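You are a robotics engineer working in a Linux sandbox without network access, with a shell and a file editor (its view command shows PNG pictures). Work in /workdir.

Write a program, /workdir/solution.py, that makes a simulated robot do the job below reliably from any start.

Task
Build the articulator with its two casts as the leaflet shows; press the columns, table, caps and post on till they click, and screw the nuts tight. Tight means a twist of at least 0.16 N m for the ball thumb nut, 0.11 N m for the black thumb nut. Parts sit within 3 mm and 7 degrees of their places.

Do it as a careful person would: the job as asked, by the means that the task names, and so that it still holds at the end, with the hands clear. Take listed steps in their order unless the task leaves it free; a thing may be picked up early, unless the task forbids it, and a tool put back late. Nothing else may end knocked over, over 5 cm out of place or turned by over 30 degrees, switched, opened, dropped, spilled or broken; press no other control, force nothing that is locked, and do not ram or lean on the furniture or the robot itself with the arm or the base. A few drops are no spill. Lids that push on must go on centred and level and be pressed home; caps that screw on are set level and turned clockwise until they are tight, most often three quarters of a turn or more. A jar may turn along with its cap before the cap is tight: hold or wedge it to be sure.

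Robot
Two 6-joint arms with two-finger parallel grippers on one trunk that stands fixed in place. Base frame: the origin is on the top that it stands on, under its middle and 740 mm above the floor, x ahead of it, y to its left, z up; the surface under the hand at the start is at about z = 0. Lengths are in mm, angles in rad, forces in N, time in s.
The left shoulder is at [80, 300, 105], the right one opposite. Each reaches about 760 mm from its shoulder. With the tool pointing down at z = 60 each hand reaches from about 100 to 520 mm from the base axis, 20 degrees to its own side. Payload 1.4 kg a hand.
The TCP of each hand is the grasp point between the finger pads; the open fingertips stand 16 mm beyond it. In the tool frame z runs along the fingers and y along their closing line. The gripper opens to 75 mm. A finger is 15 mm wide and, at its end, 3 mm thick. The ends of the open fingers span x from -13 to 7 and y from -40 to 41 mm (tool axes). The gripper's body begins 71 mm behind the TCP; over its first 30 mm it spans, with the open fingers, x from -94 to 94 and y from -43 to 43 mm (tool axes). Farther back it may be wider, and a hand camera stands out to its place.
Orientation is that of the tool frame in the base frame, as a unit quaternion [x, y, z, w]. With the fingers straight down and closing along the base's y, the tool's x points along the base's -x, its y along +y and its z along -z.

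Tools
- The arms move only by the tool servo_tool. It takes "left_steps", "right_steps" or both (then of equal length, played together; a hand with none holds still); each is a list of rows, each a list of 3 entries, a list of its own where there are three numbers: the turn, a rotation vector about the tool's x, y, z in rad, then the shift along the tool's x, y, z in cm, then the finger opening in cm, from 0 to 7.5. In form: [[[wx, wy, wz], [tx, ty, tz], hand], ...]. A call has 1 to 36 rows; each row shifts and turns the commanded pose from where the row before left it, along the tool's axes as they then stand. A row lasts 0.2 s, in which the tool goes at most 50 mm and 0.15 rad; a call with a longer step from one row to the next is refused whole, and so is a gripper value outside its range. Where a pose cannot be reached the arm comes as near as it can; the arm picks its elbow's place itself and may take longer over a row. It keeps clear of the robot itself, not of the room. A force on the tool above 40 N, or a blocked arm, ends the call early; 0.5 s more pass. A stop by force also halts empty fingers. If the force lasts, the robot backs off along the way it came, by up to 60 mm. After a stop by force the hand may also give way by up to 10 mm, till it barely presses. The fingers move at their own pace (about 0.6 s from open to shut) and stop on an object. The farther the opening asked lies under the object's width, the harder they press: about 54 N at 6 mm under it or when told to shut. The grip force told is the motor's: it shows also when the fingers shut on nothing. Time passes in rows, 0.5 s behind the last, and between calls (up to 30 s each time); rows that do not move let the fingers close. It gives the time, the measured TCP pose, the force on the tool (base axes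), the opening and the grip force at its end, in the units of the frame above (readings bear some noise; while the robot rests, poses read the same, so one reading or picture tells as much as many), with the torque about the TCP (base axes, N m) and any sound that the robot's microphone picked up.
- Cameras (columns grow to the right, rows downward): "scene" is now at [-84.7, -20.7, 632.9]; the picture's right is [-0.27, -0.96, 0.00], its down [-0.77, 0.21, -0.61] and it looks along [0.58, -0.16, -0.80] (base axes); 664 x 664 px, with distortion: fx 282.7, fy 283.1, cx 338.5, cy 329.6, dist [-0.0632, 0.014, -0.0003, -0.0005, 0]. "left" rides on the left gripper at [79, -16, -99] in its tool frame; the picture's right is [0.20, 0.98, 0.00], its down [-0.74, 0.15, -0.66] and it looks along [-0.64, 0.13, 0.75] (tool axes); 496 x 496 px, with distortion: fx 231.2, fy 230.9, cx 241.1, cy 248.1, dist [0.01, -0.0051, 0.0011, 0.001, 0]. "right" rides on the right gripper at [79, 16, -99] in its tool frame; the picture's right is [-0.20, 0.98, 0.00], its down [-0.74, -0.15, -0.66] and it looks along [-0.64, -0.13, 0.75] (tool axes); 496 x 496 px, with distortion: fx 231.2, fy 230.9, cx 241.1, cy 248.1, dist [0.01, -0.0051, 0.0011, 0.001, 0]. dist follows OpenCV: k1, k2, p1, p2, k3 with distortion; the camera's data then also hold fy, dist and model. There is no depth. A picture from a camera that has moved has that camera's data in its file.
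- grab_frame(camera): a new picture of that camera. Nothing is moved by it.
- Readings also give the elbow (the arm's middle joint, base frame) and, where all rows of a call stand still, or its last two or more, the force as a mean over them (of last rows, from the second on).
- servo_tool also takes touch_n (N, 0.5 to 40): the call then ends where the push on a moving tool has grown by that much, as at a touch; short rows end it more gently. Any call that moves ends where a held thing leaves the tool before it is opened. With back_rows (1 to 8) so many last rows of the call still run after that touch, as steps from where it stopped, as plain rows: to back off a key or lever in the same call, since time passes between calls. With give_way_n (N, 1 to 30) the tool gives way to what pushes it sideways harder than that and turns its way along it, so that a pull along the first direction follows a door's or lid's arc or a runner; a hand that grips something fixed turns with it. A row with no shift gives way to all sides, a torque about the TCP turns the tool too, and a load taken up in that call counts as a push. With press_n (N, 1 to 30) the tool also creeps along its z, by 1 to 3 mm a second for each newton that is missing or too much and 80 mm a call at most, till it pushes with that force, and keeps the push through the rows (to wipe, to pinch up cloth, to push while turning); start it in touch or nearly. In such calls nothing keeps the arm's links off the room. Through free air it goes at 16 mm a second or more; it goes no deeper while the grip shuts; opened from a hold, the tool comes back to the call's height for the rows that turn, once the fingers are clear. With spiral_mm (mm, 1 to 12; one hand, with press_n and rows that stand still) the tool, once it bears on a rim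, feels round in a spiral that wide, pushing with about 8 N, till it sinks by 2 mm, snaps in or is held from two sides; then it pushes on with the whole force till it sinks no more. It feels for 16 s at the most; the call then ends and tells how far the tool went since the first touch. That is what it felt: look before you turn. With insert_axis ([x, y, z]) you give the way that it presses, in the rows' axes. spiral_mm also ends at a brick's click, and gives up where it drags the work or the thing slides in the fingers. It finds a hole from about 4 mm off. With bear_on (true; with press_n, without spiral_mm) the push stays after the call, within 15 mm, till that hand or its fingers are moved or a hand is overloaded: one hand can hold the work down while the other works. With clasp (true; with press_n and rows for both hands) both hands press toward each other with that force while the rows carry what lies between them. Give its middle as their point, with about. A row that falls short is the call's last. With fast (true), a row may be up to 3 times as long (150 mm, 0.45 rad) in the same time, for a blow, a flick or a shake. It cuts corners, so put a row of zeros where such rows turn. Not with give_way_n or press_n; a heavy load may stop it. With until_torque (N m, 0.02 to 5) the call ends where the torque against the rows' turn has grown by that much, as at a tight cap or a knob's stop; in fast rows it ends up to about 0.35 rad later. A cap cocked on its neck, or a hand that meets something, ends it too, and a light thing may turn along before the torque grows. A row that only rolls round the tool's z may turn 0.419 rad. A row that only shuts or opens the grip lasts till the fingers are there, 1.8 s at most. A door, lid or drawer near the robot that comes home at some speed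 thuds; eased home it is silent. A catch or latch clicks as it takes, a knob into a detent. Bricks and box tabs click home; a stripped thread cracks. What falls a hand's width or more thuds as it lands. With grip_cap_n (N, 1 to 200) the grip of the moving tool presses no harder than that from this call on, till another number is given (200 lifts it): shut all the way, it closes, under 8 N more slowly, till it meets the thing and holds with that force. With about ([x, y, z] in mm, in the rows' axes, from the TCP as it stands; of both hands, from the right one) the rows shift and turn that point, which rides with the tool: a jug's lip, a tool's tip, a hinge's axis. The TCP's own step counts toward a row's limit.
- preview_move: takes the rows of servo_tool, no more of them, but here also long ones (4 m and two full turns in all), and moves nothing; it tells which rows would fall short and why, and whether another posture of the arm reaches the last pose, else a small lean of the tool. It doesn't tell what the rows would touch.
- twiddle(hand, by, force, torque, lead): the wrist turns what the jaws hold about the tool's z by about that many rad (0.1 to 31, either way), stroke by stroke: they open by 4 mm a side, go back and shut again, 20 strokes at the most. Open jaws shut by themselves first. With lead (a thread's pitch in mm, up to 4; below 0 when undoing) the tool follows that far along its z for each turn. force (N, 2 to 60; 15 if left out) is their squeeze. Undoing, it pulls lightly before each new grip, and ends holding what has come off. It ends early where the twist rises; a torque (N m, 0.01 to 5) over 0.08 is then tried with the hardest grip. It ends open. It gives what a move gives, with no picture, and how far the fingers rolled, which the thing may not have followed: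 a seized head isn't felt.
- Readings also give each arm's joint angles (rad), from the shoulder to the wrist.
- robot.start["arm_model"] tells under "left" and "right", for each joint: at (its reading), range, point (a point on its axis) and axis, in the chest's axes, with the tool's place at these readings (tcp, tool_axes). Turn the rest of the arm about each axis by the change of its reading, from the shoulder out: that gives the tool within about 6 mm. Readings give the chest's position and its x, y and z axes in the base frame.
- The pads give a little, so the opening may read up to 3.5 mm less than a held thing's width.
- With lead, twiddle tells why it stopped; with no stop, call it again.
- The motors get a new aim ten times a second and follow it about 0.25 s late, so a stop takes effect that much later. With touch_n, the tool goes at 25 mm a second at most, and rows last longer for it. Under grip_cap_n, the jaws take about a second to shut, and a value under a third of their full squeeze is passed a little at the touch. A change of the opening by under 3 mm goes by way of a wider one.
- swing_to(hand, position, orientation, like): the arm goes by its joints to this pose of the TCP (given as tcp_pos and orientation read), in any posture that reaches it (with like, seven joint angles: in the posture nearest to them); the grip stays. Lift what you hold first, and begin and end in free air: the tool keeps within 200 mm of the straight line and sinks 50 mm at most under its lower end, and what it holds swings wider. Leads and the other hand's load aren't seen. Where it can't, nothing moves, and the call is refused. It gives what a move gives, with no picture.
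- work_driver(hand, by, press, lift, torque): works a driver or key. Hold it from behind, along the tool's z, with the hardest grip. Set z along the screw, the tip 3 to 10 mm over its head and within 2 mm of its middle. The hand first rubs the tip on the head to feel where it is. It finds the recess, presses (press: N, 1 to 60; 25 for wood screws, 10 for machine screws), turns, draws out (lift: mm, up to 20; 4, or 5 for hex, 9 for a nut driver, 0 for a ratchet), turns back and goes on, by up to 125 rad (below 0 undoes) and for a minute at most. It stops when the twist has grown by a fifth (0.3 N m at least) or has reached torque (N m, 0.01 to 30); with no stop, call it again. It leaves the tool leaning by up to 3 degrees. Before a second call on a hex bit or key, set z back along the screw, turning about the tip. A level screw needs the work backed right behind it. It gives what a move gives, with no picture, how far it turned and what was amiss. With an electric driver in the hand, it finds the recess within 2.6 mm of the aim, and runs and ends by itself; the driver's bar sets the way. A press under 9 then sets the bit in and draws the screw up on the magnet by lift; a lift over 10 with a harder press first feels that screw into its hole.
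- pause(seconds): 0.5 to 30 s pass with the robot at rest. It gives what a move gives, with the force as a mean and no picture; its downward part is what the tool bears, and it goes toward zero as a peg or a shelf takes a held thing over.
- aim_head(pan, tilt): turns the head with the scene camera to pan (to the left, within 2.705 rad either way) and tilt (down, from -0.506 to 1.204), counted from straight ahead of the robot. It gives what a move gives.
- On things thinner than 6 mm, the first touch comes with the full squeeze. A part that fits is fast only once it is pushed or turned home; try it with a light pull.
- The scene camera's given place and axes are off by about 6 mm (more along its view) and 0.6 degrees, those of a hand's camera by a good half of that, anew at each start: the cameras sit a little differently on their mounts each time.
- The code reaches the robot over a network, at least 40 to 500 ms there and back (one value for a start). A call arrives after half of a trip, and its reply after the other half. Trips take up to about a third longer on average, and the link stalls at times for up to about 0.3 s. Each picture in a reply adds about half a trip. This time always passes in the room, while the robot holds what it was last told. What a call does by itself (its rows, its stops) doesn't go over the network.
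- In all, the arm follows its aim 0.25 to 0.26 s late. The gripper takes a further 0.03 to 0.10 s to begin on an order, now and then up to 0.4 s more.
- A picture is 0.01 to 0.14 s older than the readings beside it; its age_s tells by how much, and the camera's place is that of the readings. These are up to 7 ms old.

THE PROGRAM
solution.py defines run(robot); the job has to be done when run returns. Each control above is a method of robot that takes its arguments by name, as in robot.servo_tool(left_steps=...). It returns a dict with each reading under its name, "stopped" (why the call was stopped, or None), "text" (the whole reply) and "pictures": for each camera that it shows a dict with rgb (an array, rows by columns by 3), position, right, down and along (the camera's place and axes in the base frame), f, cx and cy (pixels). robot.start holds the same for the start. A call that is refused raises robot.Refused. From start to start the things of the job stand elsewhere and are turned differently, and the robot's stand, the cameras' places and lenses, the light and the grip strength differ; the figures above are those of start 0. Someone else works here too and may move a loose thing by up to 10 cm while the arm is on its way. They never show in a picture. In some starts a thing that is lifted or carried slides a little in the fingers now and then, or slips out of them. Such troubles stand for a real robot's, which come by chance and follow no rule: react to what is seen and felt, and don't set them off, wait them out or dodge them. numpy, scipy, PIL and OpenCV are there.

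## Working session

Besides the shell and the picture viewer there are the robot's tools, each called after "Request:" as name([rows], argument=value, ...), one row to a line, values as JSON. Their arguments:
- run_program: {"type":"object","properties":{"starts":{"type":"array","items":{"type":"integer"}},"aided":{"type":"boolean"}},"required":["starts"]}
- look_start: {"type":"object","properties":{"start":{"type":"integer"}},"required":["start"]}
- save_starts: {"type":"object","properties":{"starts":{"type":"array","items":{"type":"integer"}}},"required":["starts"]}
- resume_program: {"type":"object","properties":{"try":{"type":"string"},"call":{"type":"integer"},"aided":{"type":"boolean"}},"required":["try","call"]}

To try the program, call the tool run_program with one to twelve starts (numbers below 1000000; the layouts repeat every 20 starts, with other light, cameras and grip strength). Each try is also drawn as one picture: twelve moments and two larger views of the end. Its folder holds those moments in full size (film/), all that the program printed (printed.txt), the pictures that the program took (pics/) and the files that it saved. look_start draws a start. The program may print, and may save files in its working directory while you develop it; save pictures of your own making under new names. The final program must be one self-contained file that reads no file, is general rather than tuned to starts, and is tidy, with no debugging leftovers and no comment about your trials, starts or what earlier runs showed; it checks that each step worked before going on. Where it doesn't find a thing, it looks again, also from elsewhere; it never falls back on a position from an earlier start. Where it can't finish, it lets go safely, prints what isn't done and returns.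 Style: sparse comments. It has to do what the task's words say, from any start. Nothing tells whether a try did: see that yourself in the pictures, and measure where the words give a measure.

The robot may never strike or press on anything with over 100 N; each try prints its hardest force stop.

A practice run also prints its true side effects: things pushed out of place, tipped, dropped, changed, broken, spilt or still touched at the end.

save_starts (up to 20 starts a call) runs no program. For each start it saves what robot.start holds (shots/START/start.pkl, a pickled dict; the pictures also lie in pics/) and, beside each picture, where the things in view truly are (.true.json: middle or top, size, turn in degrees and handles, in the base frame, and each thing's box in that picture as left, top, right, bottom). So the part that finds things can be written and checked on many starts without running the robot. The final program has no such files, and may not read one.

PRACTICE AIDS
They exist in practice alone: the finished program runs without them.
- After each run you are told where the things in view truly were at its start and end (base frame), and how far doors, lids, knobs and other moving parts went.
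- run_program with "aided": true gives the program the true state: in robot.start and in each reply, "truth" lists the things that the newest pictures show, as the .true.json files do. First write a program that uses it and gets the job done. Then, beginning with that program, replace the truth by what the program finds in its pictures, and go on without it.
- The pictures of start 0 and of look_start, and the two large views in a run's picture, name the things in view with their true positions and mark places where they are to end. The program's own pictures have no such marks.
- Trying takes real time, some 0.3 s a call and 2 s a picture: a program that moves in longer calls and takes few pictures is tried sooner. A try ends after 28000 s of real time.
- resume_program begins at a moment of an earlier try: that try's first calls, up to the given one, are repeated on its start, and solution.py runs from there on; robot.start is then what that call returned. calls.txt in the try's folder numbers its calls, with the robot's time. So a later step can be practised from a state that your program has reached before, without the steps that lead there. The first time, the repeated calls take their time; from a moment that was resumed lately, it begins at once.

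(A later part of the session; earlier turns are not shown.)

```bash
cd /workdir; cat src/f_view.py src/h_arms.py
```

```text
# ---------------------------------------------------------------- fitting pictures

Edges = namedtuple('Edges', 'pixel normal length move outward')
Match = namedtuple('Match', 'edge length tint share')


def weighted(matches):
    matches = list(matches)
    return sum(m.edge * m.length for m in matches) / max(sum(m.length for m in matches), 1)


def matched(match):
    return match is not None and match.edge > (.62 if match.tint > .3 else .8)


def telling(match):
    """Whether enough of a thing should show to say that it is not there."""
    return match is not None and match.share > .45 and match.length > 45


class View:
    """Fits the things to one picture and so corrects the world."""

    def __init__(self, world, camera, data):
        self.world, self.picture, self.hand = world, Picture(data), camera if camera in HANDS else None
        self.camera, self.matches = camera + ' camera' if self.hand else camera, {}
        if self.hand:
            world.follow(camera, self.picture.told @ inv(world.mounts[camera]), world.q[camera])
        elif not world.known(camera):
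            world.put(camera, None, self.picture.told, (4, 4, 4, .006, .006, .006))
        self.arms = [(world.limbs(hand), np.eye(4), 5) for hand in HANDS if hand != camera]
        self.balance()

    def balance(self):
        """Sets the picture's colours right by the board."""
        if self.world.known('board'):
            points = carry(self.world.at('board'), BOARD.skin[0][BOARD.skin[1][:, 2] > .9][::4])
            points = points[self.clear(points)]
            if len(points) > 12:
                self.picture.balance(BOARD_COLOUR / np.median(self.picture.sample(self.pixels(points)), axis=0))

    def pixels(self, points):
        return self.picture.project(carry(inv(self.world.at(self.camera)), points))

    def clear(self, points, without=None):
        """Which of the points the camera sees."""
        world, C = self.world, self.world.at(self.camera)
        local = carry(inv(C), points)
        seen = (local[:, 2] > 25) & (np.hypot(local[:, 0], local[:, 1]) < 1.75 * local[:, 2])
        seen &= self.picture.inside(self.picture.project(local))
        blockers = [(world.shape(n), world.at(n), -.25) for n in world.things() if n not in ('board', without)]
        blockers += [(world.shape(h), world.at(h), 1.2 if h == self.hand else 8) for h in HANDS if h != without]
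        for shape, T, margin in blockers + self.arms:
            i, back = np.flatnonzero(seen), inv(T)
            if len(i):
                seen[i] = ~shape.hides(carry(back, C[:3, 3]), carry(back, points[i]), margin)
        return seen

    def visible(self, names):
        """For each thing the edge samples and skin samples that should show, and their share of all."""
        world, eye, samples, points = self.world, self.world.at(self.camera)[:3, 3], [], [np.empty((0, 3))]
        for name in names:
            T, shape = world.at(name), world.shape(name)
            near = carry(inv(T), eye)
            skin = np.flatnonzero((unit(near - shape.skin[0]) * shape.skin[1]).sum(1) > .35)
            samples += [shape.showing(near), skin[:0] if name in HANDS + ('board',) else skin[::len(skin) // 120 + 1]]
            points += [carry(T, shape.point[samples[-2]]), carry(T, shape.skin[0][samples[-1]])]
        seen = self.clear(np.concatenate(points), self.hand if self.hand in names else None)
        seen = np.split(seen, np.cumsum([len(i) for i in samples]))
        return {name: (samples[2 * k][seen[2 * k]], samples[2 * k + 1][seen[2 * k + 1]], seen[2 * k].mean())
                for k, name in enumerate(names) if seen[2 * k].sum() >= 12}

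    def motion(self, T, local):
        """Pixels of a thing's points, and how they move with a step of its pose T (camera axes)."""
        points = carry(T, local)
        pixel = self.picture.project(points)
        slope = (self.picture.project(points[:, None] + .1 * np.eye(3)) - pixel[:, None]).transpose(0, 2, 1) * 10
        return pixel, np.concatenate([slope, cross((points - T[:3, 3])[:, None], slope)], 2)

    def edges(self, shape, T, index):
        pixel, move = self.motion(T, shape.point[index])
        along, outward = (np.einsum('nij,nj->ni', move[:, :, :3], v @ T[:3, :3].T)
                          for v in (shape.step[index], unit(shape.n1[index] + shape.n2[index])))
        normal = unit(along[:, ::-1] * (1, -1))
        return Edges(pixel, normal, np.minimum(np.linalg.norm(along, axis=1), 4), move, (outward * normal).sum(1))

    def search(self, shown, cover, chance):
        """A beam search along the directions in which the things' place in the picture is least sure.
        Returns the step of the states and what stays of their covariance, or None where they are sure."""
        world, lines, skins = self.world, [], []
        values, vectors = np.linalg.eigh(cover)
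        root = vectors * np.sqrt(np.maximum(values, 0))
        for name, (index, skin, _) in shown.items():
            (T, J), shape = world.relative(name, self.camera), world.shape(name)
            edges, (spots, shift) = self.edges(shape, T, index), self.motion(T, shape.skin[0][skin])
            lines.append((edges.pixel, edges.normal, edges.length, edges.move @ (J @ root)))
            skins.append((spots, shape.skin[2][skin], shift @ (J @ root)))
        lines, skins = ([np.concatenate(c) for c in zip(*rows)] for rows in (lines, skins))
        pixel, normal, length, move = (c[np.random.default_rng(0).permutation(len(c))[:300]] for c in lines)
        spots, colours, shift = (c[np.random.default_rng(0).permutation(len(c))[:120]] for c in skins)
        across = np.einsum('ni,nik->nk', normal, move) * np.sqrt(length / length.sum())[:, None]
        sizes, ways = (part[:7] for part in np.linalg.svd(across, full_matrices=False)[1:])
        if sizes[0] < .9:
            return None
        move, shift = ((m @ ways.T).reshape(-1, len(ways)).T.astype(np.float32) for m in (move, shift))
        best, width = np.zeros((1, len(ways))), np.full(len(ways), 1.1)
        for blur, keep in ((6, 200), (6, 200), (3, 150), (3, 100), (1.5, 40), (1.5, 10), (1.5, 1)):
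            if sizes[0] > 1.2 * blur or blur < 2:
                count = int(np.clip(np.prod(np.maximum(3 * sizes / blur, 1)) * 6, 300, 3500))
                trials = np.r_[best, best[chance.integers(len(best), size=count)] + chance.normal(size=(count, len(ways))) * width]
                score = self.picture.edge_score(pixel + (trials @ move).reshape(len(trials), -1, 2), normal, length / length.mean(), blur)
                score += .4 * self.picture.tint_score(spots + (trials @ shift).reshape(len(trials), -1, 2), colours)
                best = trials[np.argsort(.003 * (trials ** 2).sum(1) - score)[:keep]]
                width = np.minimum(.45 * blur / np.maximum(sizes, 1e-6), .5)
        left = np.minimum((.1 * sizes[0] + .5) / np.maximum(sizes, 1e-6), 1)
        taken = root @ (ways * np.sqrt(1 - left ** 2)[:, None]).T
        return root @ (best[0] @ ways), cover - taken @ taken.T

    def measure(self, name, shown, reach):
        """What a thing's edges tell of its pose in the camera's frame: information and pull."""
        (T, J), shape, (index, skin, share) = self.world.relative(name, self.camera), self.world.shape(name), shown
        edges = self.edges(shape, T, index)
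        offset, strength, contrast = self.picture.find_edges(edges.pixel, edges.normal, reach)
        offset = offset + .2 * np.tanh(2 * contrast)
        A = np.c_[np.einsum('ni,nij->nj', edges.normal, edges.move), np.tanh(2 * contrast), edges.outward]
        weight = edges.length * 1.2 * strength ** 2 / (strength ** 2 + 100) / (1 + (offset / (reach / 3.5)) ** 2) ** 2
        H, pull = A.T @ (A * weight[:, None]), A.T @ (weight * offset)
        biases = H[:6, 6:] @ np.linalg.inv(H[6:, 6:] + np.diag([1 / .15 ** 2, 1 / .12 ** 2]))
        H, pull = H[:6, :6] - biases @ H[6:, :6], pull[:6] - biases @ pull[6:]
        grain = .25 * norm(carry(T, shape.middle)) / self.picture.focal[0]
        flaws = np.linalg.inv(np.eye(6) + H * np.square(np.r_[[grain] * 3, [.001 + .5 * grain / shape.radius] * 3]))
        length = edges.length.sum() + 1e-6
        tint = self.picture.tint_score(self.picture.project(carry(T, shape.skin[0][skin])), shape.skin[2][skin])
        match = Match(edges.length @ ((abs(offset) < 1) & (strength > 3)) / length, length, tint if len(skin) else 1., share)
        return J, flaws @ H, flaws @ pull, match

    def fit(self, names, boldness=1.5, seed=0):
        """Updates the world with these things' edges, and returns how well each matched."""
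        world, total, chance = self.world, np.zeros(self.world.size), np.random.default_rng(seed)
        rough, shown = world.cover * boldness, self.visible(names)
        for _ in range(2):
            found = self.search(shown, rough, chance) if shown else None
            if found is None:
                break
            step, rough = found
            world.apply(step)
            total += step
            shown = self.visible(names)
        if not shown:
            return {}
        for reach in (3.5, 3, 2.3, 2):
            found = {name: self.measure(name, samples, reach) for name, samples in shown.items()}
            J = np.concatenate([f[0] for f in found.values()])
            HJ = np.concatenate([f[1] @ f[0] for f in found.values()])
            pull = np.concatenate([f[2] for f in found.values()])
            reachable = world.cover @ J.T
            gain = np.linalg.solve((np.eye(len(J)) + HJ @ reachable).T, reachable.T).T
            step = gain @ (pull + HJ @ total) - total
            world.apply(step)
            total += step
        cover = world.cover - gain @ HJ @ world.cover
        world.cover = (cover + cover.T) / 2
        return {name: f[3] for name, f in found.items()}

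    def quality(self, matches):
        """How well the picture matched, leaving out one loose thing that may have been moved."""
        roots = {name: self.world.root(name) for name in matches}
        rests = [[m for name, m in matches.items() if roots[name] != root] for root in set(roots.values()) - {'board'}]
        return max([weighted(matches.values())] + [weighted(rest) - .08 for rest in rests if sum(m.length for m in rest) > 400])

    def best_fit(self, names, good=.78, least=.6, tries=(1.5, 3, 8)):
        """Fits more boldly till the match is good. A poor match leaves the world as it was."""
        before, best = self.world.save(), None
        for seed, boldness in enumerate(tries):
            self.world.restore(before)
            matches = self.fit(names, boldness, seed)
            if best is None or self.quality(matches) > best[0] + .02:
                best = self.quality(matches), matches, self.world.save()
            if best[0] >= good or not matches:
                break
        self.world.restore(best[2] if best[0] >= least else before)
        return best[1]

    def face(self, name):
        """Takes a plain knob to be the other way up if the end that shows says so: only its foot has a hole."""
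        shape, eye = SHAPES[name], self.world.relative(self.camera, name)[0][:3, 3]
        top, ring = eye[2] > shape.middle[2], circle(1, n=8)
        points = carry(self.world.at(name), np.c_[np.r_[1.3 * ring, 5.4 * ring], np.full(16, top * shape.high[2])])
        if name in PLAIN and abs(unit(eye - shape.middle)[2]) > .45 and self.clear(points, name).all():
            hole, rim = self.picture.sample(self.pixels(points)).reshape(2, 8, 3).sum(2)
            if (hole.mean() < .8 * np.median(rim)) == top:
                self.world.flip(name)

    def find_board(self):
        """Finds the place where a rectangle of the board's size covers most of its colour."""
        cell, best = 6, (0, None)
        grid = np.stack(np.meshgrid(np.arange(40, 660, cell), np.arange(-620, 620, cell), -BOARD.low[2], indexing='ij'), -1)[:, :, 0]
        points = grid.reshape(-1, 3)
        evidence = (self.picture.tint('board')[self.picture.cells(self.pixels(points))] - .25) * self.clear(points)
        offsets = np.stack(np.meshgrid(*[np.arange(-64, 65) * cell] * 2, 0, indexing='ij'), -1)[:, :, 0]
        for yaw in np.arange(-np.pi / 2, np.pi / 2, .025):
            inside = (abs(carry(flat(yaw=-yaw), offsets))[..., :2] < BOARD.high[:2]).all(-1).astype(float)
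            score = cv2.filter2D(evidence.reshape(grid.shape[:2]), -1, inside, borderType=cv2.BORDER_CONSTANT) / inside.sum()
            if score.max() > best[0]:
                best = score.max(), flat(*points[score.argmax()], yaw)
        if best[0] > .08:
            self.world.put('board', None, best[1], spread(50, .5, .002, .2))
            self.world.expect('board', self.camera, self.world.relative('board', self.camera)[0], (3, 3, 3, .01, .01, .01))
            self.balance()
        return best[0] > .08


# ---------------------------------------------------------------- moving

DOWN = np.diag([-1., 1., -1.])
MAST = (np.zeros(3), np.array([-30., 0, 600]), 45)


class Trouble(Exception):
    """A step did not work."""


class Defeat(Exception):
    """The job cannot go on."""


def pointing(yaw, pitch):
    """Tool axes with the fingers pitched forward from straight down."""
    return rot(UP * yaw) @ rot((0, -pitch, 0)) @ DOWN


def above(world, hand, T, height, near=None, lean=1., room=.04):
    """The joint readings for a pose over T that leans forward as little as the arm needs; None out of reach."""
    chain, pitch = world.chains[hand], 0.
    side = cross(unit((T[:3, 3] - chain.point[0]) * (1, 1, 0)), UP)
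    while pitch < lean:
        q = world.joints(hand, nudge(T, np.r_[height * UP, pitch * side]), near)
        if chain.room(q) > room:
            return q
        pitch += min(room + .003 - chain.room(q), .06)
    return None


def from_rod(points, rod):
    a, b, radius = rod
    share = np.clip((points - a) @ (b - a) / ((b - a) @ (b - a)), 0, 1)
    return np.linalg.norm(points - a - share[:, None] * (b - a), axis=1).min(initial=1e3) - radius


class Space:
    """What a hand and its load have to keep clear of: the things, the robot, and all that lies behind the board."""
    FAR = 30.

    def __init__(self, world, hand, gap, load=None, without=(), alone=False, floor=0.):
        self.world, self.hand, self.floor, self.stride = world, hand, floor, 24 if load else 40
        self.bodies = [(hand_shape(hand, round(gap)), np.eye(4))]
        if load:
            self.bodies.append((world.shape(load), world.relative(load, hand)[0]))
        self.corners = np.concatenate([carry(T, shape.cloud[::3]) for shape, T in self.bodies[1:]] + [self.bodies[0][0].corners])
        self.things = [(world.shape(n), world.at(n)) for n in world.things() if n not in ('board', load, *without)]
        self.cloud = np.concatenate([np.empty((0, 3))] + [carry(T, shape.cloud) for shape, T in self.things])
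        self.sparse = self.cloud[thinned(self.cloud, 12)]
        self.rods = [MAST, world.rods(hand)[0]]
        if not alone:
            other = HANDS[hand == 'left']
            self.rods += world.rods(other) + [(*carry(world.at(other), [(0, 0, -30), (0, 0, -110)]), 100)]
        self.board = world.at('board') if world.known('board') else None

    def clearance(self, q):
        T, joints = self.world.tool(self.hand, q)
        corners = carry(T, self.corners)
        least = min(from_rod(corners, rod) for rod in self.rods)
        for a, b in ((2, 3), (3, 5)):
            least = min(least, from_rod(self.sparse, (joints[a], joints[b], 50)))
        if self.board is not None:
            local = carry(inv(self.board), corners)
            ground = BOARD.low[2] * (abs(local[:, :2]) > BOARD.high[:2] + 4).any(1)
            least = min(least, (local[:, 2] - ground).min() - self.floor, BACK - (local[:, 0] * np.sign(self.board[0, 0])).max())
        for shape, local in self.bodies:
            least = shape.distance(carry(inv(T @ local), self.cloud), min(least, self.FAR))
        for shape, place in self.things if least < 6 else ():
            least = shape.distance(carry(inv(place), corners), least)
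        return least

    def walk(self, nodes, ends):
        """Joint readings along straight legs with their clearances; None if they come too near something."""
        path, first, last = [(nodes[0], ends[0])], *(self.world.tool(self.hand, q)[0][:3, 3] for q in (nodes[0], nodes[-1]))
        for a, b in zip(nodes, nodes[1:]):
            done = 0
            while done < 1:
                T, J, _ = self.world.chains[self.hand].forward(path[-1][0])
                rate = J @ (b - a)
                step = np.clip(4 + 1.2 * path[-1][1], 6, self.stride)
                done = min(1, done + 1 / max(norm(rate[:3]) / step, norm(rate[3:]) / min(step / 120, .135), 1e-6))
                q = a + (b - a) * done
                here, clear = self.world.tool(self.hand, q)[0][:3, 3], self.clearance(q)
                if clear < min(14, ends[0] - 1 + .15 * norm(here - first), ends[1] - 1 + .15 * norm(here - last)):
                    return None
                path.append((q, clear))
        return [q for q, _ in path[1:]]

    def route(self, start, goal):
        """A free way between two postures: straight, else over raised poses, else by chance."""
        world, hand, chance = self.world, self.hand, np.random.default_rng(0)
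        ends, heights = [self.clearance(q) for q in (start, goal)], (0, 25, 50, 90, 140)
        out, back = ([[]] + [[above(world, hand, world.tool(hand, q)[0], h, q) for h in sorted({25, top})] for top in heights[1:]]
                     for q in (start, goal))
        ways = [out[i] + back[k][::-1] for i, k in sorted(product(range(5), repeat=2), key=sum)]
        for _ in range(100):
            jitter = [q + chance.normal(size=6) * (.15, .25, .25, .3, .1, .2) - .25 * np.eye(6)[1] for q in (start, goal)]
            ways.append(out[chance.integers(2)] + jitter + back[chance.integers(2)])
        for vias in ways:
            if all(world.chains[hand].room(q) > .03 for q in vias):
                path = self.walk([start, *vias, goal], ends)
                if path is not None:
                    return path
        raise Trouble(f'no free way for the {hand} hand')


class Arms:
    """Moves the hands to true poses, and keeps track of the commanded ones, of their loads and of what is heard."""

    def __init__(self, robot, world):
        self.robot, self.world, self.aim, self.heard = robot, world, dict(world.read), []
        self.opening, self.load, self.balked, self.fallen = dict.fromkeys(HANDS, 75.), dict.fromkeys(HANDS), set(), set()

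    def listen(self, reply):
        self.heard += re.findall('snap|click|pop|crack', str(reply.get('heard', '')))
        return reply

    def clicked(self):
        return self.heard[-1:] in (['snap'], ['click'])

    def play(self, hand, path, free=True, **options):
        """Runs rows through a list of joint readings and openings. In free air the next move starts from the readings."""
        world, aim, rows, pace = self.world, self.aim[hand], [], 2 if options.get('fast') else 1
        for goal in path:
            if np.isscalar(goal):
                self.opening[hand] = float(np.clip(goal, 0, 75))
            T = aim if np.isscalar(goal) else world.chains[hand].forward(goal)[0]
            step, aim = (inv(aim) @ T).round(9), T
            count = int(max(norm(step[:3, 3]) / 49, norm(rotvec(step)) / .148) / pace) + 1
            turn, shift = rotvec(step) / count, step[:3, 3] / count / 10
            rows += [[turn.tolist(), (rot(-turn * k) @ shift).tolist(), self.opening[hand] / 10] for k in range(count)]
        for i in range(0, len(rows), 36):
            reply = self.listen(self.robot.servo_tool(**{hand + '_steps': rows[i:i + 36]}, **options))
            world.sense(reply)
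            if reply['stopped']:
                break
        self.aim[hand] = world.read[hand] if free or reply['stopped'] or 'out of reach' in reply['text'] else aim
        if self.load[hand] and world.gap[hand] < 3:
            name, self.load[hand] = self.load[hand], None
            world.forget(name)
            self.fallen.add(name)
            self.balked.discard(name)
            raise Trouble(f'the {name} slipped out of the {hand} hand')
        return reply

    def line(self, hand, *goals, step=12., **options):
        """Goes along straight lines from the commanded pose through true poses; a number among them is a new opening."""
        world, path = self.world, []
        q = world.chains[hand].solve(self.aim[hand], world.q[hand])
        q = world.q[hand] if q is None else q
        start = world.tool(hand, q)[0]
        for goal in goals:
            if np.isscalar(goal):
                path.append(goal)
                continue
            way = between(start, goal)
            count = int(max(norm(way[:3]), 130 * norm(way[3:])) / step) + 1
            for k in range(count):
                q = above(world, hand, nudge(start, way * (k + 1) / count), 0, q, .12, .005)
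                if q is None:
                    raise Trouble(f'out of reach of the {hand} hand')
                path.append(q)
            start = goal
        return self.play(hand, path, **options)

    def lift(self, hand, height, *first):
        q = above(self.world, hand, self.world.at(hand), height, self.world.q[hand])
        if q is not None or first:
            self.line(hand, *first, self.world.at(hand) if q is None else self.world.tool(hand, q)[0], step=8)

    def travel(self, hand, goal, opening=None, floor=0.):
        """Goes round whatever is in the way to the joint readings goal."""
        if goal is None:
            raise Trouble(f'out of reach of the {hand} hand')
        if opening is not None and not self.load[hand]:
            self.opening[hand] = float(opening)
        for _ in range(3):
            space = Space(self.world, hand, max(self.world.gap[hand], self.opening[hand]), self.load[hand], floor=floor)
            if not self.play(hand, space.route(self.world.q[hand], goal))['stopped']:
                return
        raise Trouble(f'the {hand} hand is blocked')

    def park(self, hand, floor=0.):
        """Draws a hand back to its own side."""
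        goal = np.array([-.35, -.15, 1.6, 1.3, np.pi / 2, 0])
        if abs(self.world.q[hand] - goal).max() > .1:
            self.travel(hand, goal, floor=floor)
```

```bash
cd /workdir; cat src/i_plan.py src/j_eyes.py; cat dev/wrap.py dev/m7.py dev/lg.sh dev/lib.py dev/ov.py
```

```text
# ---------------------------------------------------------------- choosing grips

Stance = namedtuple('Stance', 'cost pose')
Plan = namedtuple('Plan', 'cost hand grip grasp pose')
PAD = np.array([.5, 0, 13.5])
SLANT = 1.08
DEAR = 20.


def grasp(grip, way, pitch):
    """The hand's pose in a part's frame."""
    R, height = pointing(way - np.pi / 2, pitch), grip.low + 2.8 * np.cos(pitch) + 5.7 * abs(np.sin(pitch))
    return pose((grip.x, grip.y, min(height, grip.high - 1) if abs(pitch) < 1 else (grip.low + grip.high) / 2) - R @ PAD, R)


def slant(T):
    return np.pi - tilt_of(T)


def alike(T, turns):
    """The poses in which a part looks as it does at T."""
    return [T @ flat(yaw=2 * np.pi * k / (turns or 24)) for k in range(turns or 24)]


def nearest(T, turns, like):
    """Of the poses in which a part looks as it does at T, the one nearest to like."""
    yaw = yaw_of(inv(T) @ like)
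    return T @ flat(yaw=np.round(yaw * turns / (2 * np.pi)) * 2 * np.pi / turns if turns else yaw)


def priced(poses, extra=0.):
    """The poses in which a hand could work at the board, each with a cost for its lean."""
    return [Stance(extra + .45 * slant(T) + 2 * T[2, 1] ** 2, T) for T in poses if slant(T) < SLANT and abs(T[2, 1]) < .5]


def stance(space, options, rise, limit=DEAR):
    """The cheapest of the options that is free and in reach, also when raised by rise."""
    world, hand, found, best = space.world, space.hand, [], None
    chain = world.chains[hand]
    for cost, T in options:
        q = world.joints(hand, T) if cost < limit else None
        high = world.joints(hand, raised(T, rise), q) if chain.room(q) > .06 else None
        if chain.room(high) > .03:
            room = min(chain.room(q), chain.room(high))
            found.append((cost + 2 * max(.2 - room, 0) + .08 * q[5] ** 2 + .15 * (q[4] - np.pi / 2) ** 2 + max(1.1 - q[2], 0), T, q))
    for cost, T, q in sorted(found, key=lambda f: f[0]):
        if cost < limit and space.clearance(q) > .8:
            clear = min(space.clearance(world.joints(hand, raised(T, h), q)) for h in (7, (7 + rise) / 2, rise))
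            cost += .06 * max(8 - clear, 0) + .3 * max(3 - clear, 0)
            if clear > 1.2 and cost < limit:
                best, limit = Stance(cost, T), cost
    return best


def plan_move(world, name, rise, options, end_rise):
    """The best hand and grip for taking a part to one of the hand's poses that options(grasp) lists, or None."""
    part, best, limit = PARTS[name], None, DEAR
    sources = alike(world.at(name) @ flat(yaw=heading(world.at(name)[2]) * (part.turns == 0)), part.turns)
    spaces = {(hand, grip): [Space(world, hand, min(grip.width + 14, 75), alone=True),
                             Space(world, hand, min(grip.width + 8, 75), without=[name], alone=True)]
              for hand, grip in product(HANDS, part.grips)}
    for pitch, grip in product(np.radians(sorted(range(176, -177, -8), key=abs)), part.grips):
        for way in [np.pi / 2] if grip.way is None else [grip.way, grip.way + np.pi]:
            G = grasp(grip, way, pitch)
            picks = priced([T @ G for T in sources], .15 * part.grips.index(grip))
            ends = options(G) if picks else []
            for hand in HANDS if ends else ():
                pick = stance(spaces[hand, grip][0], picks, rise, limit - min(end.cost for end in ends))
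                end = pick and stance(spaces[hand, grip][1], ends, end_rise, limit - pick.cost)
                if end:
                    limit = pick.cost + end.cost
                    best = Plan(limit, hand, grip, G, pick.pose)
    return best


def free_spots(world, name):
    """Empty places on the board, the nearest to the base first."""
    board = world.at('board')
    cloud = np.concatenate([carry(world.at(n), world.shape(n).cloud[::3]) for n in world.things() if n not in ('board', name)])
    spots = [pose(carry(board, (x, y, 0))) for x, y in product(range(-100, 101, 25), range(-300, 301, 25))]
    room = [np.linalg.norm(cloud[:, :2] - T[:2, 3], axis=1).min() - world.shape(name).radius for T in spots]
    cost = [norm(T[:3, 3] - world.at('base')[:3, 3]) + 8 * max(35 - r, 0) for T, r in zip(spots, room)]
    return [spots[i] for i in np.argsort(cost)]


def restings(world, name, G, spots):
    """The hand's poses that set a part down as upright as the grasp allows, and turned so that it is easy to take again."""
    shape, found = SHAPES[name], []
    for lean in {min(slant(G), lean) for lean in (SLANT - .01, .8, .5, .2)}:
        T = shape.lying(toward(G[:3, 2], -UP, slant(G) - lean))
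        rest = shape.settle(T[2, :3])
        cost = 3 * angle(rest, UP) + 2 * angle(rest, T[2, :3])
        for spot, swing in product(spots, alike(np.eye(4), 16)):
            end = spot @ swing @ T
            facing = (1 - end[:3, 0] @ world.at('base')[:3, 0]) * bool(TURNS[name]) if rest[2] > .9 else (1 + end[0, 2]) * (rest[2] > -.9)
            found += priced([raised(end, 1) @ G], cost + .5 * facing)
    return found


# ---------------------------------------------------------------- looking

TWINS, TWIN_GAP = ['incisal table', 'black nut'], 29.7
STATIONS = [(-75, -250), (-75, -70), (-75, 90), (-75, 260), (35, -140), (35, -300), (35, 20), (35, 200)]
OUTSKIRTS = [(-160, -220), (-160, 200), (-20, -400), (-20, 380), (90, -220), (90, 100)]


class Eyes:
    """Keeps the world up to date from pictures."""

    def __init__(self, robot, world, arms):
        self.robot, self.world, self.arms, self.fast, self.chance = robot, world, arms, set(), np.random.default_rng(0)

    def missing(self):
        return [name for name in SHAPES if not self.world.nodes[name].known]

    def look(self, camera, unsure=()):
        """Takes a picture and fits it. Unsure things are fitted after the rest; what is not there is marked missing."""
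        world, held = self.world, self.arms.load.get(camera)
        view = View(world, camera, self.arms.listen(self.robot.grab_frame(camera=camera))['pictures'][camera])
        if view.hand and world.gap[camera] > 45 and not held and world.doubt(view.camera, camera)[:3].max() > .25:
            view.best_fit([camera])
        apart = [kin for name in [*unsure, *filter(None, self.arms.load.values())] for kin in world.family(name)]
        view.matches = view.best_fit([name for name in world.things() if name not in apart])
        view.balance()
        if held:
            self.track(view, held)
        if view.quality(view.matches) > .6:
            poor = [name for name, match in view.matches.items() if telling(match) and not matched(match)]
            for name in [*unsure, *poor]:
                if world.known(name) and name not in ('board', held, *self.fast):
                    self.check(view, name, name in poor)
        return view

    def track(self, view, name):
        """Fits the load. It counts as having slid in the fingers only where that matches clearly better."""
        world, before, best = self.world, self.world.save(), None
        pivot, up = carry(inv(world.nodes[name].local), PAD), world.at(view.hand)[2]
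        for slide in (.15, 1.5, 5):
            world.restore(before)
            world.loosen(name, slide * np.array([.5, .05, 1, .002, .03, .002]), pivot, rot((0, np.arctan2(up[0], up[2]), 0)))
            match = view.best_fit([name]).get(name)
            if match and (best is None or match.edge > view.matches[name].edge + .04):
                best, view.matches[name] = world.save(), match
            if not match or match.edge > .93:
                break
        world.restore(best or before)

    def check(self, view, name, moved):
        world, before = self.world, self.world.save()
        if moved:
            world.loosen(name, spread(2.5, 1.5 * (world.nodes[name].parent != 'board'), .04 * (name in PINS), .05))
        view.matches.update(view.best_fit(world.family(name)))
        if not matched(view.matches.get(name)):
            world.restore(before)
            if telling(view.matches.get(name)) and view.matches[name].edge < .45 and view.hand:
                self.lose(view, name)

    def lose(self, view, name):
        self.world.forget(name)
        self.find(view, self.missing())

    def confirm(self, hand, name):
        """Looks at one thing, and marks it missing unless it is seen."""
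        view = self.look(hand, [name])
        if self.world.known(name) and name not in self.fast:
            if not matched(view.matches.get(name)):
                self.lose(view, name)
            elif name in self.arms.fallen:
                view.face(name)

    def twin(self, name):
        """The loose thing that this one could be mistaken for."""
        return next((other for other in TWINS if name in TWINS and other != name and self.world.nodes[other].parent in ('board', None)), None)

    def find(self, view, names, lenient=False):
        """Things of a clear colour go first, so that they are not taken for the grey ones."""
        world = self.world
        for name in sorted(names, key=lambda n: (n != 'base', n in PINS, SHAPES[n].colour in GREYS, -SHAPES[n].radius * (n not in PINS))):
            name = name if name in self.missing() else self.twin(name)
            if name not in self.missing():
                continue
            before, twin, anyhow = world.save(), self.twin(name), name in PARTS and (lenient or world.nodes[name].parent is not None)
            found = Hunt(view, name, self.chance).findings(anyhow, lenient)
            if twin:
                world.swap(name, twin)
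                world.loosen(name, spread(1, 0, 0, 0))
                found += [f._replace(merit=f.merit * (.8 if world.known(name) else 1)) for f in Hunt(view, twin, self.chance).findings(anyhow, lenient)]
            best = max(found, key=lambda finding: finding.merit, default=None)
            world.restore(best.world if best else before)
            if best:
                view.matches[best.name] = best.match

    def survey(self, x, y):
        """Looks over the board from high above a place on it, or above a place nearer to the arm's middle reach."""
        world, arms = self.world, self.arms
        spot = carry(nearest(world.at('board'), 2, np.eye(4)), (x, y, 0))
        floor, hand = max([SHAPES[name].high[2] for name in self.missing()], default=0), HANDS[int(spot[1] < 0)]
        out, space = (spot - world.chains[hand].point[0]) * (1, 1, 0), Space(world, hand, 75, arms.load[hand], alone=True)
        arms.park(HANDS[hand == 'left'], floor)
        for shift, height in product((0, 30, 60, 100), max(floor + 36, 130) + np.arange(0, 161, 40)):
            T = pose(spot + shift * unit(out) * np.sign(300 - norm(out)), pointing(.6 * heading(out), 0))
            goal = above(world, hand, T, height)
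            if goal is not None and space.clearance(goal) > 18:
                arms.travel(hand, goal, 75, floor)
                break
        return self.look(hand)

    def overview(self):
        for hand in HANDS:
            self.arms.park(hand, max([SHAPES[name].high[2] for name in self.missing()], default=0))
        return self.look('scene')

    def discover(self):
        """Finds the board and the coloured things from the head, and the rest from the hands."""
        for hand in HANDS:
            View(self.world, hand, self.robot.start['pictures'][hand]).best_fit([hand])
            self.arms.play(hand, [self.world.q[hand] - np.eye(6)[1] * lift for lift in (.03, .08, .16, .25)])
        for pan, tilt in ((None, None), (0, 1.05), (-.3, 1.15)):
            if pan is not None:
                self.world.sense(self.robot.aim_head(pan=pan, tilt=tilt))
                self.world.nodes['scene'].known = False
            view = self.overview()
            if view.find_board() and view.find_board() and matched(view.best_fit(['board']).get('board')):
                self.find(view, [n for n in self.missing() if n == 'base' or n not in PINS and SHAPES[n].colour not in GREYS])
                self.world.loosen_alone('board', spread(3, 1, 0, .01))
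                for name in self.world.family('board')[1:]:
                    self.world.loosen(name, spread(1.5, 0, 0, .03))
                return
            self.world.nodes['board'].known = False
        raise Defeat('the board was not found')

    def hint(self, name):
        """Where on the board a thing was last."""
        world = self.world
        return carry(inv(nearest(world.at('board'), 2, np.eye(4))) @ world.at(name), SHAPES[name].middle)[:2]

    def inspect(self, name):
        """Looks afresh for a thing where it is believed to be."""
        self.world.forget(name)
        self.search()

    def search(self):
        """Looks for what is missing: where it was last, where the head sees it, and all over the board."""
        world = self.world
        for lenient in (False, True):
            seen_before = [name for name in self.missing() if world.nodes[name].parent]
            stations = STATIONS + lenient * OUTSKIRTS
            for name in seen_before[:1]:
                self.find(self.survey(*self.hint(name) + self.chance.normal(0, 12, 2)), self.missing(), lenient)
                if name in self.missing():
                    self.find(self.overview(), [name])
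                    if name in self.missing():
                        stations = sorted(stations, key=lambda spot: norm(spot - self.hint(name)))
                    else:
                        world.forget(name)
                        stations = [self.hint(name)] + stations
            for station in stations:
                if not self.missing():
                    return
                self.find(self.survey(*station), self.missing(), lenient)
        if self.missing():
            raise Defeat('not found: ' + ', '.join(self.missing()))


# ================================================================ DEV ONLY
import pickle, os, time, sys, traceback, builtins, glob
from PIL import Image, ImageDraw
np.set_printoptions(precision=2, suppress=True, linewidth=200)
LOG = open('log.txt', 'w', buffering=1)
def log(*a): builtins.print(*a, file=LOG)
SAID = []
def print(*a):
    log(*a)
    if not str(a[0]).startswith(' ') and (len(SAID) < 6 or str(a[0])[0].isupper()): SAID.append(a); builtins.print(str(a[0])[:60])
def short(k):
    out = {}
    for a, v in k.items():
        if a.endswith('_steps'):
            out[a[0]] = f"{len(v)}rows {np.round(10 * np.sum([r[1] for r in v], 0), 1)} {np.round(np.sum([r[0] for r in v], 0), 2)} g{10 * v[-1][2]:.0f}"
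        else: out[a] = np.round(v, 2).tolist() if isinstance(v, (list, float)) else v
    return ' '.join(f'{a}={v}' for a, v in out.items())
class Spy:
    def __init__(s, robot):
        s.r, s.start, s.Refused, s.n, s.f = robot, robot.start, robot.Refused, 0, open('calls.pkl', 'wb')
        pickle.dump(robot.start, s.f); s.t = 0
    def __getattr__(s, name):
        def call(**k):
            s.n += 1
            try: r = getattr(s.r, name)(**k)
            except s.Refused as e:
                log(s.n, name, short(k), 'REFUSED', e); pickle.dump((name, k, None), s.f); raise
            pickle.dump((name, k, dict(r)), s.f); s.f.flush()
            if name != 'grab_frame':
                s.t = r['time']
                h = k.get('hand') or ('left' if 'left_steps' in k else 'right')
                extra = [l[:60] for l in r['text'].split('\n') if l.strip() and not l.startswith(('left_', 'right_', 'chest', 'head', 'time')) and 'joints allow' not in l]
                log(s.n, f"t{r['time']:.0f}", '' if name == 'servo_tool' else name, short(k), '->', r[h + '_tcp_pos'], 'F', r[h + '_force'], 'M', r[h + '_moment'], 'gap', r[h + '_finger_gap'], r[h + '_gripper_force'], *extra)
            return r
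        return call
def overlay(view, S=2, gamma=.75, text=''):
    w = view.world; im = cv2.resize((255 * (view.picture.rgb / 255.) ** gamma).astype(np.uint8), None, fx=S, fy=S, interpolation=cv2.INTER_CUBIC)
    for n, (i, _, _) in (view.visible(w.things()) if w.things() else {}).items():
        e = view.edges(w.shape(n), w.relative(n, view.camera)[0], i)
        for p in (e.pixel + .5) * S - .5: cv2.circle(im, (int(round(p[0])), int(round(p[1]))), 0, (0, 255, 255), -1)
    im = Image.fromarray(im); im = im.rotate(180) if view.hand else im
    ImageDraw.Draw(im).text((5, im.height - 14), text, fill=(255, 255, 0))
    return im
_look = Eyes.look
def look(self, camera, *a, **k):
    t = time.process_time(); v = _look(self, camera, *a, **k); n = self.robot.n
    focus = [x for x in [*(a[0] if a else ()), self.arms.load.get(camera)] if x]
    log(n, 'LOOK', camera, f'{time.process_time() - t:.1f}s all {weighted(v.matches.values()):.2f}', {x: np.round(m, 2).tolist() for x, m in v.matches.items() if x in focus or not matched(m)})
    os.makedirs('ov', exist_ok=True); overlay(v, text=f'{n} {camera} {focus}').save(f'ov/{n:04d}.jpg', quality=88)
    return v
Eyes.look = look
TRUE = {'base': (310, -85), 'red column': (420, 155), 'blue column': (420, 220), 'cross bar': (230, 55), 'left ball nut': (360, 155), 'right ball nut': (360, 220), 'incisal table': (300, 155), 'black nut': (405, -50),
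 'left teal cap': (240, 160), 'right teal cap': (240, 220), 'red cap': (405, -110), 'post': (300, 220), 'green plate': (225, -200), 'lower cast': (230, -297), 'upper cast': (230, -394), 'wax bite': (327, 60), 'orange plate': (320, -240), 'upper frame': (430, -360),
 'left lock pin': (415, -170), 'right lock pin': (415, -210), 'incisal pin': (415, -250), 'rack': (415, -210)}
def prior(w):
    w.put('board', None, flat(305, -85, 8), spread(.3, .05, .0003, .001))
    for n, (x, y) in TRUE.items():
        w.put(n, None, flat(x, y, 8), spread(.5, .05, .04 if 'pin' in n else .001, .005)); w.attach(n, 'board')
def snapshot(job):
    shapes = {n: x.shape for n, x in job.world.nodes.items()}
    for x in job.world.nodes.values(): x.shape = None
    def plain(o): return {k: v for k, v in vars(o).items() if k not in ('robot', 'world', 'arms', 'eyes')}
    w = dict(vars(job.world)); w['nodes'] = {n: vars(x) for n, x in w['nodes'].items()}; w['chains'] = {n: vars(x) for n, x in w['chains'].items()}
    os.makedirs('snap', exist_ok=True)
    pickle.dump((w, plain(job.arms), plain(job.eyes), plain(job), job.arms.robot.n), open(f'snap/{job.arms.robot.n:04d}.pkl', 'wb'))
    for n, x in job.world.nodes.items(): x.shape = shapes[n]
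    log('SNAP', job.arms.robot.n)
def revive(robot, path):
    w, arms, eyes, rest, robot.n = pickle.load(open(path, 'rb'))
    def make(cls, d):
        o = cls.__new__(cls); vars(o).update(d); return o
    w['nodes'] = {n: make(Node, dict(d, shape=SHAPES.get(n))) for n, d in w['nodes'].items()}; w['chains'] = {n: make(Chain, d) for n, d in w['chains'].items()}; w['located'] = {}
    world = make(World, w); A = Arms(robot, world); vars(A).update(arms); E = Eyes(robot, world, A); vars(E).update(eyes)
    return make(Job, dict(rest, world=world, arms=A, eyes=E))
START = int(os.getcwd().rsplit('start', 1)[1]) if 'start' in os.getcwd() else -1
_add = Job.add
def add(self, name):
    log('ADD', name); snapshot(self)
    return _add(self, name)
Job.add = add
_plan = plan_move
def plan_move(world, name, *a):
    t = time.process_time(); p = _plan(world, name, *a)
    log(f'  plan {time.process_time() - t:.1f}s', p and f"{p.hand} c{p.cost:.2f} grip{PARTS[name].grips.index(p.grip)} pitch {np.degrees(slant(p.grasp)):.0f} slant {np.degrees(slant(p.pose)):.0f} yaw {np.degrees(wrap(yaw_of(p.pose)+np.pi)):.0f}")
    return p
_find = Eyes.find
def find(self, view, names, *a):
    t = time.process_time(); was = self.missing(); _find(self, view, names, *a); w = self.world
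    if was:
        log(f'  FIND {time.process_time() - t:.1f}s', {n: (np.round(w.relative(n, 'board')[0][:2, 3] + (305, -85)).astype(int).tolist(), round(np.degrees(tilt_of(w.at(n)))), np.round(view.matches.get(n, 0), 2).tolist()) for n in was if n not in self.missing()}, 'still', self.missing())
        overlay(view, text='find').save(f'ov/{self.robot.n:04d}f.jpg', quality=88)
Eyes.find = find
def state(job, n):
    w = job.world; B = w.relative('base', 'board')[0]
    print('  nut', w.nodes[n].local[:3, 3], 'base', B[:2, 3], np.degrees(yaw_of(B)).round(2))
TRIES, LIMIT = 8, 2500
class Enough(BaseException): pass
_run, _add2 = run, Job.add
def add(self, name):
    if self.arms.robot.t > LIMIT: raise Enough
    return _add2(self, name)
Job.add = add
def run(robot):
    robot = Spy(robot)
    try: _run(robot)
    except Enough: builtins.print('time limit')
    except Exception as e:
        log(traceback.format_exc()); builtins.print(repr(e))
    builtins.print('t', round(robot.t), 'calls', robot.n, 'cpu', round(time.process_time()))
#!/bin/bash
# usage: lg.sh run [from-pattern] [to-pattern]
f=/workdir/runs/$1/log.txt
if [ -n "$2" ]; then sed -n "/^$2/,/^${3:-ZZZZ}/p" $f; else cat $f; fi | sed -E 's/  +/ /g; s/\[ /[/g; s/ \]/]/g; s/, /,/g; s/\[-?0\.0? -?0\.0? -?0\.0?\]/0/g' | cut -c1-${W:-260}
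import os;os.environ['OMP_NUM_THREADS']=os.environ['OPENBLAS_NUM_THREADS']='1'
import sys,glob,pickle,time,os,json
from PIL import Image,ImageDraw
for _f in sorted(glob.glob('/workdir/src/[a-z]_*.py')): exec(compile(open(_f).read(),_f,'exec'))
np.set_printoptions(precision=2,suppress=True,linewidth=170)
def tile(ims,cols,out='/workdir/pics/a.png'):
    w=max(i.width for i in ims);h=max(i.height for i in ims)
    W=Image.new('RGB',(w*cols,h*((len(ims)+cols-1)//cols)))
    for k,i in enumerate(ims): W.paste(i,(k%cols*w,k//cols*h))
    W.save(out)
def overlay(view,S=2,names=None,gamma=.75,text=''):
    w=view.world;im=cv2.resize((255*(view.picture.rgb/255.)**gamma).astype(np.uint8),None,fx=S,fy=S,interpolation=cv2.INTER_CUBIC)
    for group in ([w.things()]+([[view.hand]] if view.hand else []) if names is None else [names] if names else []):
        for n,(i,_,_) in view.visible(group).items():
            if len(i):
                e=view.edges(w.shape(n),w.relative(n,view.camera)[0],i)
                for p in (e.pixel+.5)*S-.5: cv2.circle(im,(int(round(p[0])),int(round(p[1]))),0,(0,255,255),-1)
    im=Image.fromarray(im);im=im.rotate(180) if view.hand else im
    if text: ImageDraw.Draw(im).text((5,im.height-14),text,fill=(255,255,0))
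    return im
TRUE={'base':(310,-85),'red column':(420,155),'blue column':(420,220),'cross bar':(230,55),'left ball nut':(360,155),'right ball nut':(360,220),'incisal table':(300,155),'black nut':(405,-50),
 'left teal cap':(240,160),'right teal cap':(240,220),'red cap':(405,-110),'post':(300,220),'green plate':(225,-200),'lower cast':(230,-297),'upper cast':(230,-394),'wax bite':(327,60),'orange plate':(320,-240),'upper frame':(430,-360),
 'left lock pin':(415,-170),'right lock pin':(415,-210),'incisal pin':(415,-250),'rack':(415,-210)}
def loadlog(run):
    L=pickle.load(open(f'/workdir/runs/{run}/log.pkl','rb'));return L['log'] if isinstance(L,dict) else L
def loadstart(s): return pickle.load(open(f'/workdir/shots/{s}/start.pkl','rb'))
def trueworld(st,sig=.3):
    w=World(st,SHAPES);w.put('board',None,flat(305,-85,8),spread(.3,.05,.0003,.001))
    for n,(x,y) in TRUE.items():
        w.put(n,None,flat(x,y,8),spread(sig,.05,.04 if 'pin' in n else .001,.003));w.attach(n,'board')
    return w
def calls(run):
    f=open(f'/workdir/runs/{run}/calls.pkl','rb');out=[]
    while True:
        try: out.append(pickle.load(f))
        except EOFError: return out
def make(cls,d):
    o=cls.__new__(cls);vars(o).update(d);return o
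def snapworld(run,n):
    w,arms,eyes,rest,k=pickle.load(open(f'/workdir/runs/{run}/snap/{n:04d}.pkl','rb'))
    w['nodes']={n:make(Node,dict(d,shape=SHAPES.get(n))) for n,d in w['nodes'].items()};st=pickle.load(open(f'/workdir/runs/{run}/calls.pkl','rb'));w['chains']={h:Chain(st['arm_model'][h],np.array(st['chest position'])) for h in HANDS} if 'arm_model' in st else {n:make(Chain,d) for n,d in w['chains'].items()};w['located']={}
    return make(World,w)
def scatter(x,y,c=None,title='',W=310,H=260):
    im=Image.new('RGB',(W,H),'white');d=ImageDraw.Draw(im);x=np.asarray(x);y=np.asarray(y)
    x0,x1,y0,y1=min(x.min(),0),max(x.max(),0),min(y.min(),0),max(y.max(),0)
    X=lambda v:12+(v-x0)/(x1-x0+1e-9)*(W-24);Y=lambda v:H-22-(v-y0)/(y1-y0+1e-9)*(H-44)
    d.line([X(0),0,X(0),H],fill='grey');d.line([0,Y(0),W,Y(0)],fill='grey');d.rectangle([0,0,W-1,H-1],outline='black')
    for k in range(len(x)):
        v=0 if c is None else float(np.clip(c[k],-1,1));d.ellipse([X(x[k])-2.5,Y(y[k])-2.5,X(x[k])+2.5,Y(y[k])+2.5],fill=(int(255*max(v,0)),int(160*(1-abs(v))),int(255*max(-v,0))))
    d.text((4,2),f'{title} y {y0:.2f}..{y1:.2f}',fill='black');d.text((4,H-12),f'x {x0:.2f}..{x1:.2f}',fill='black');return im
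import sys
from PIL import Image
# usage: ov.py run cols size x0,y0,x1,y1 n n n
run,cols,size,crop=sys.argv[1],int(sys.argv[2]),int(sys.argv[3]),eval(sys.argv[4])
import glob
fs=[]
for a in sys.argv[5:]:
    r,n=(a.split(':') if ':' in a else (run,a))
    fs.append(f'/workdir/runs/{r}/ov/{int(n.rstrip("f")):04d}{"f" if n.endswith("f") else ""}.jpg')
ims=[Image.open(f) for f in fs];ims=[i.crop(crop) if crop else i for i in ims]
ims=[i.resize((size,size*i.height//i.width),Image.LANCZOS) for i in ims]
h=max(i.height for i in ims);W=Image.new('RGB',(cols*size,h*((len(ims)+cols-1)//cols)))
for k,i in enumerate(ims): W.paste(i,(k%cols*size,k//cols*h))
W.save('/workdir/pics/a.png')
```

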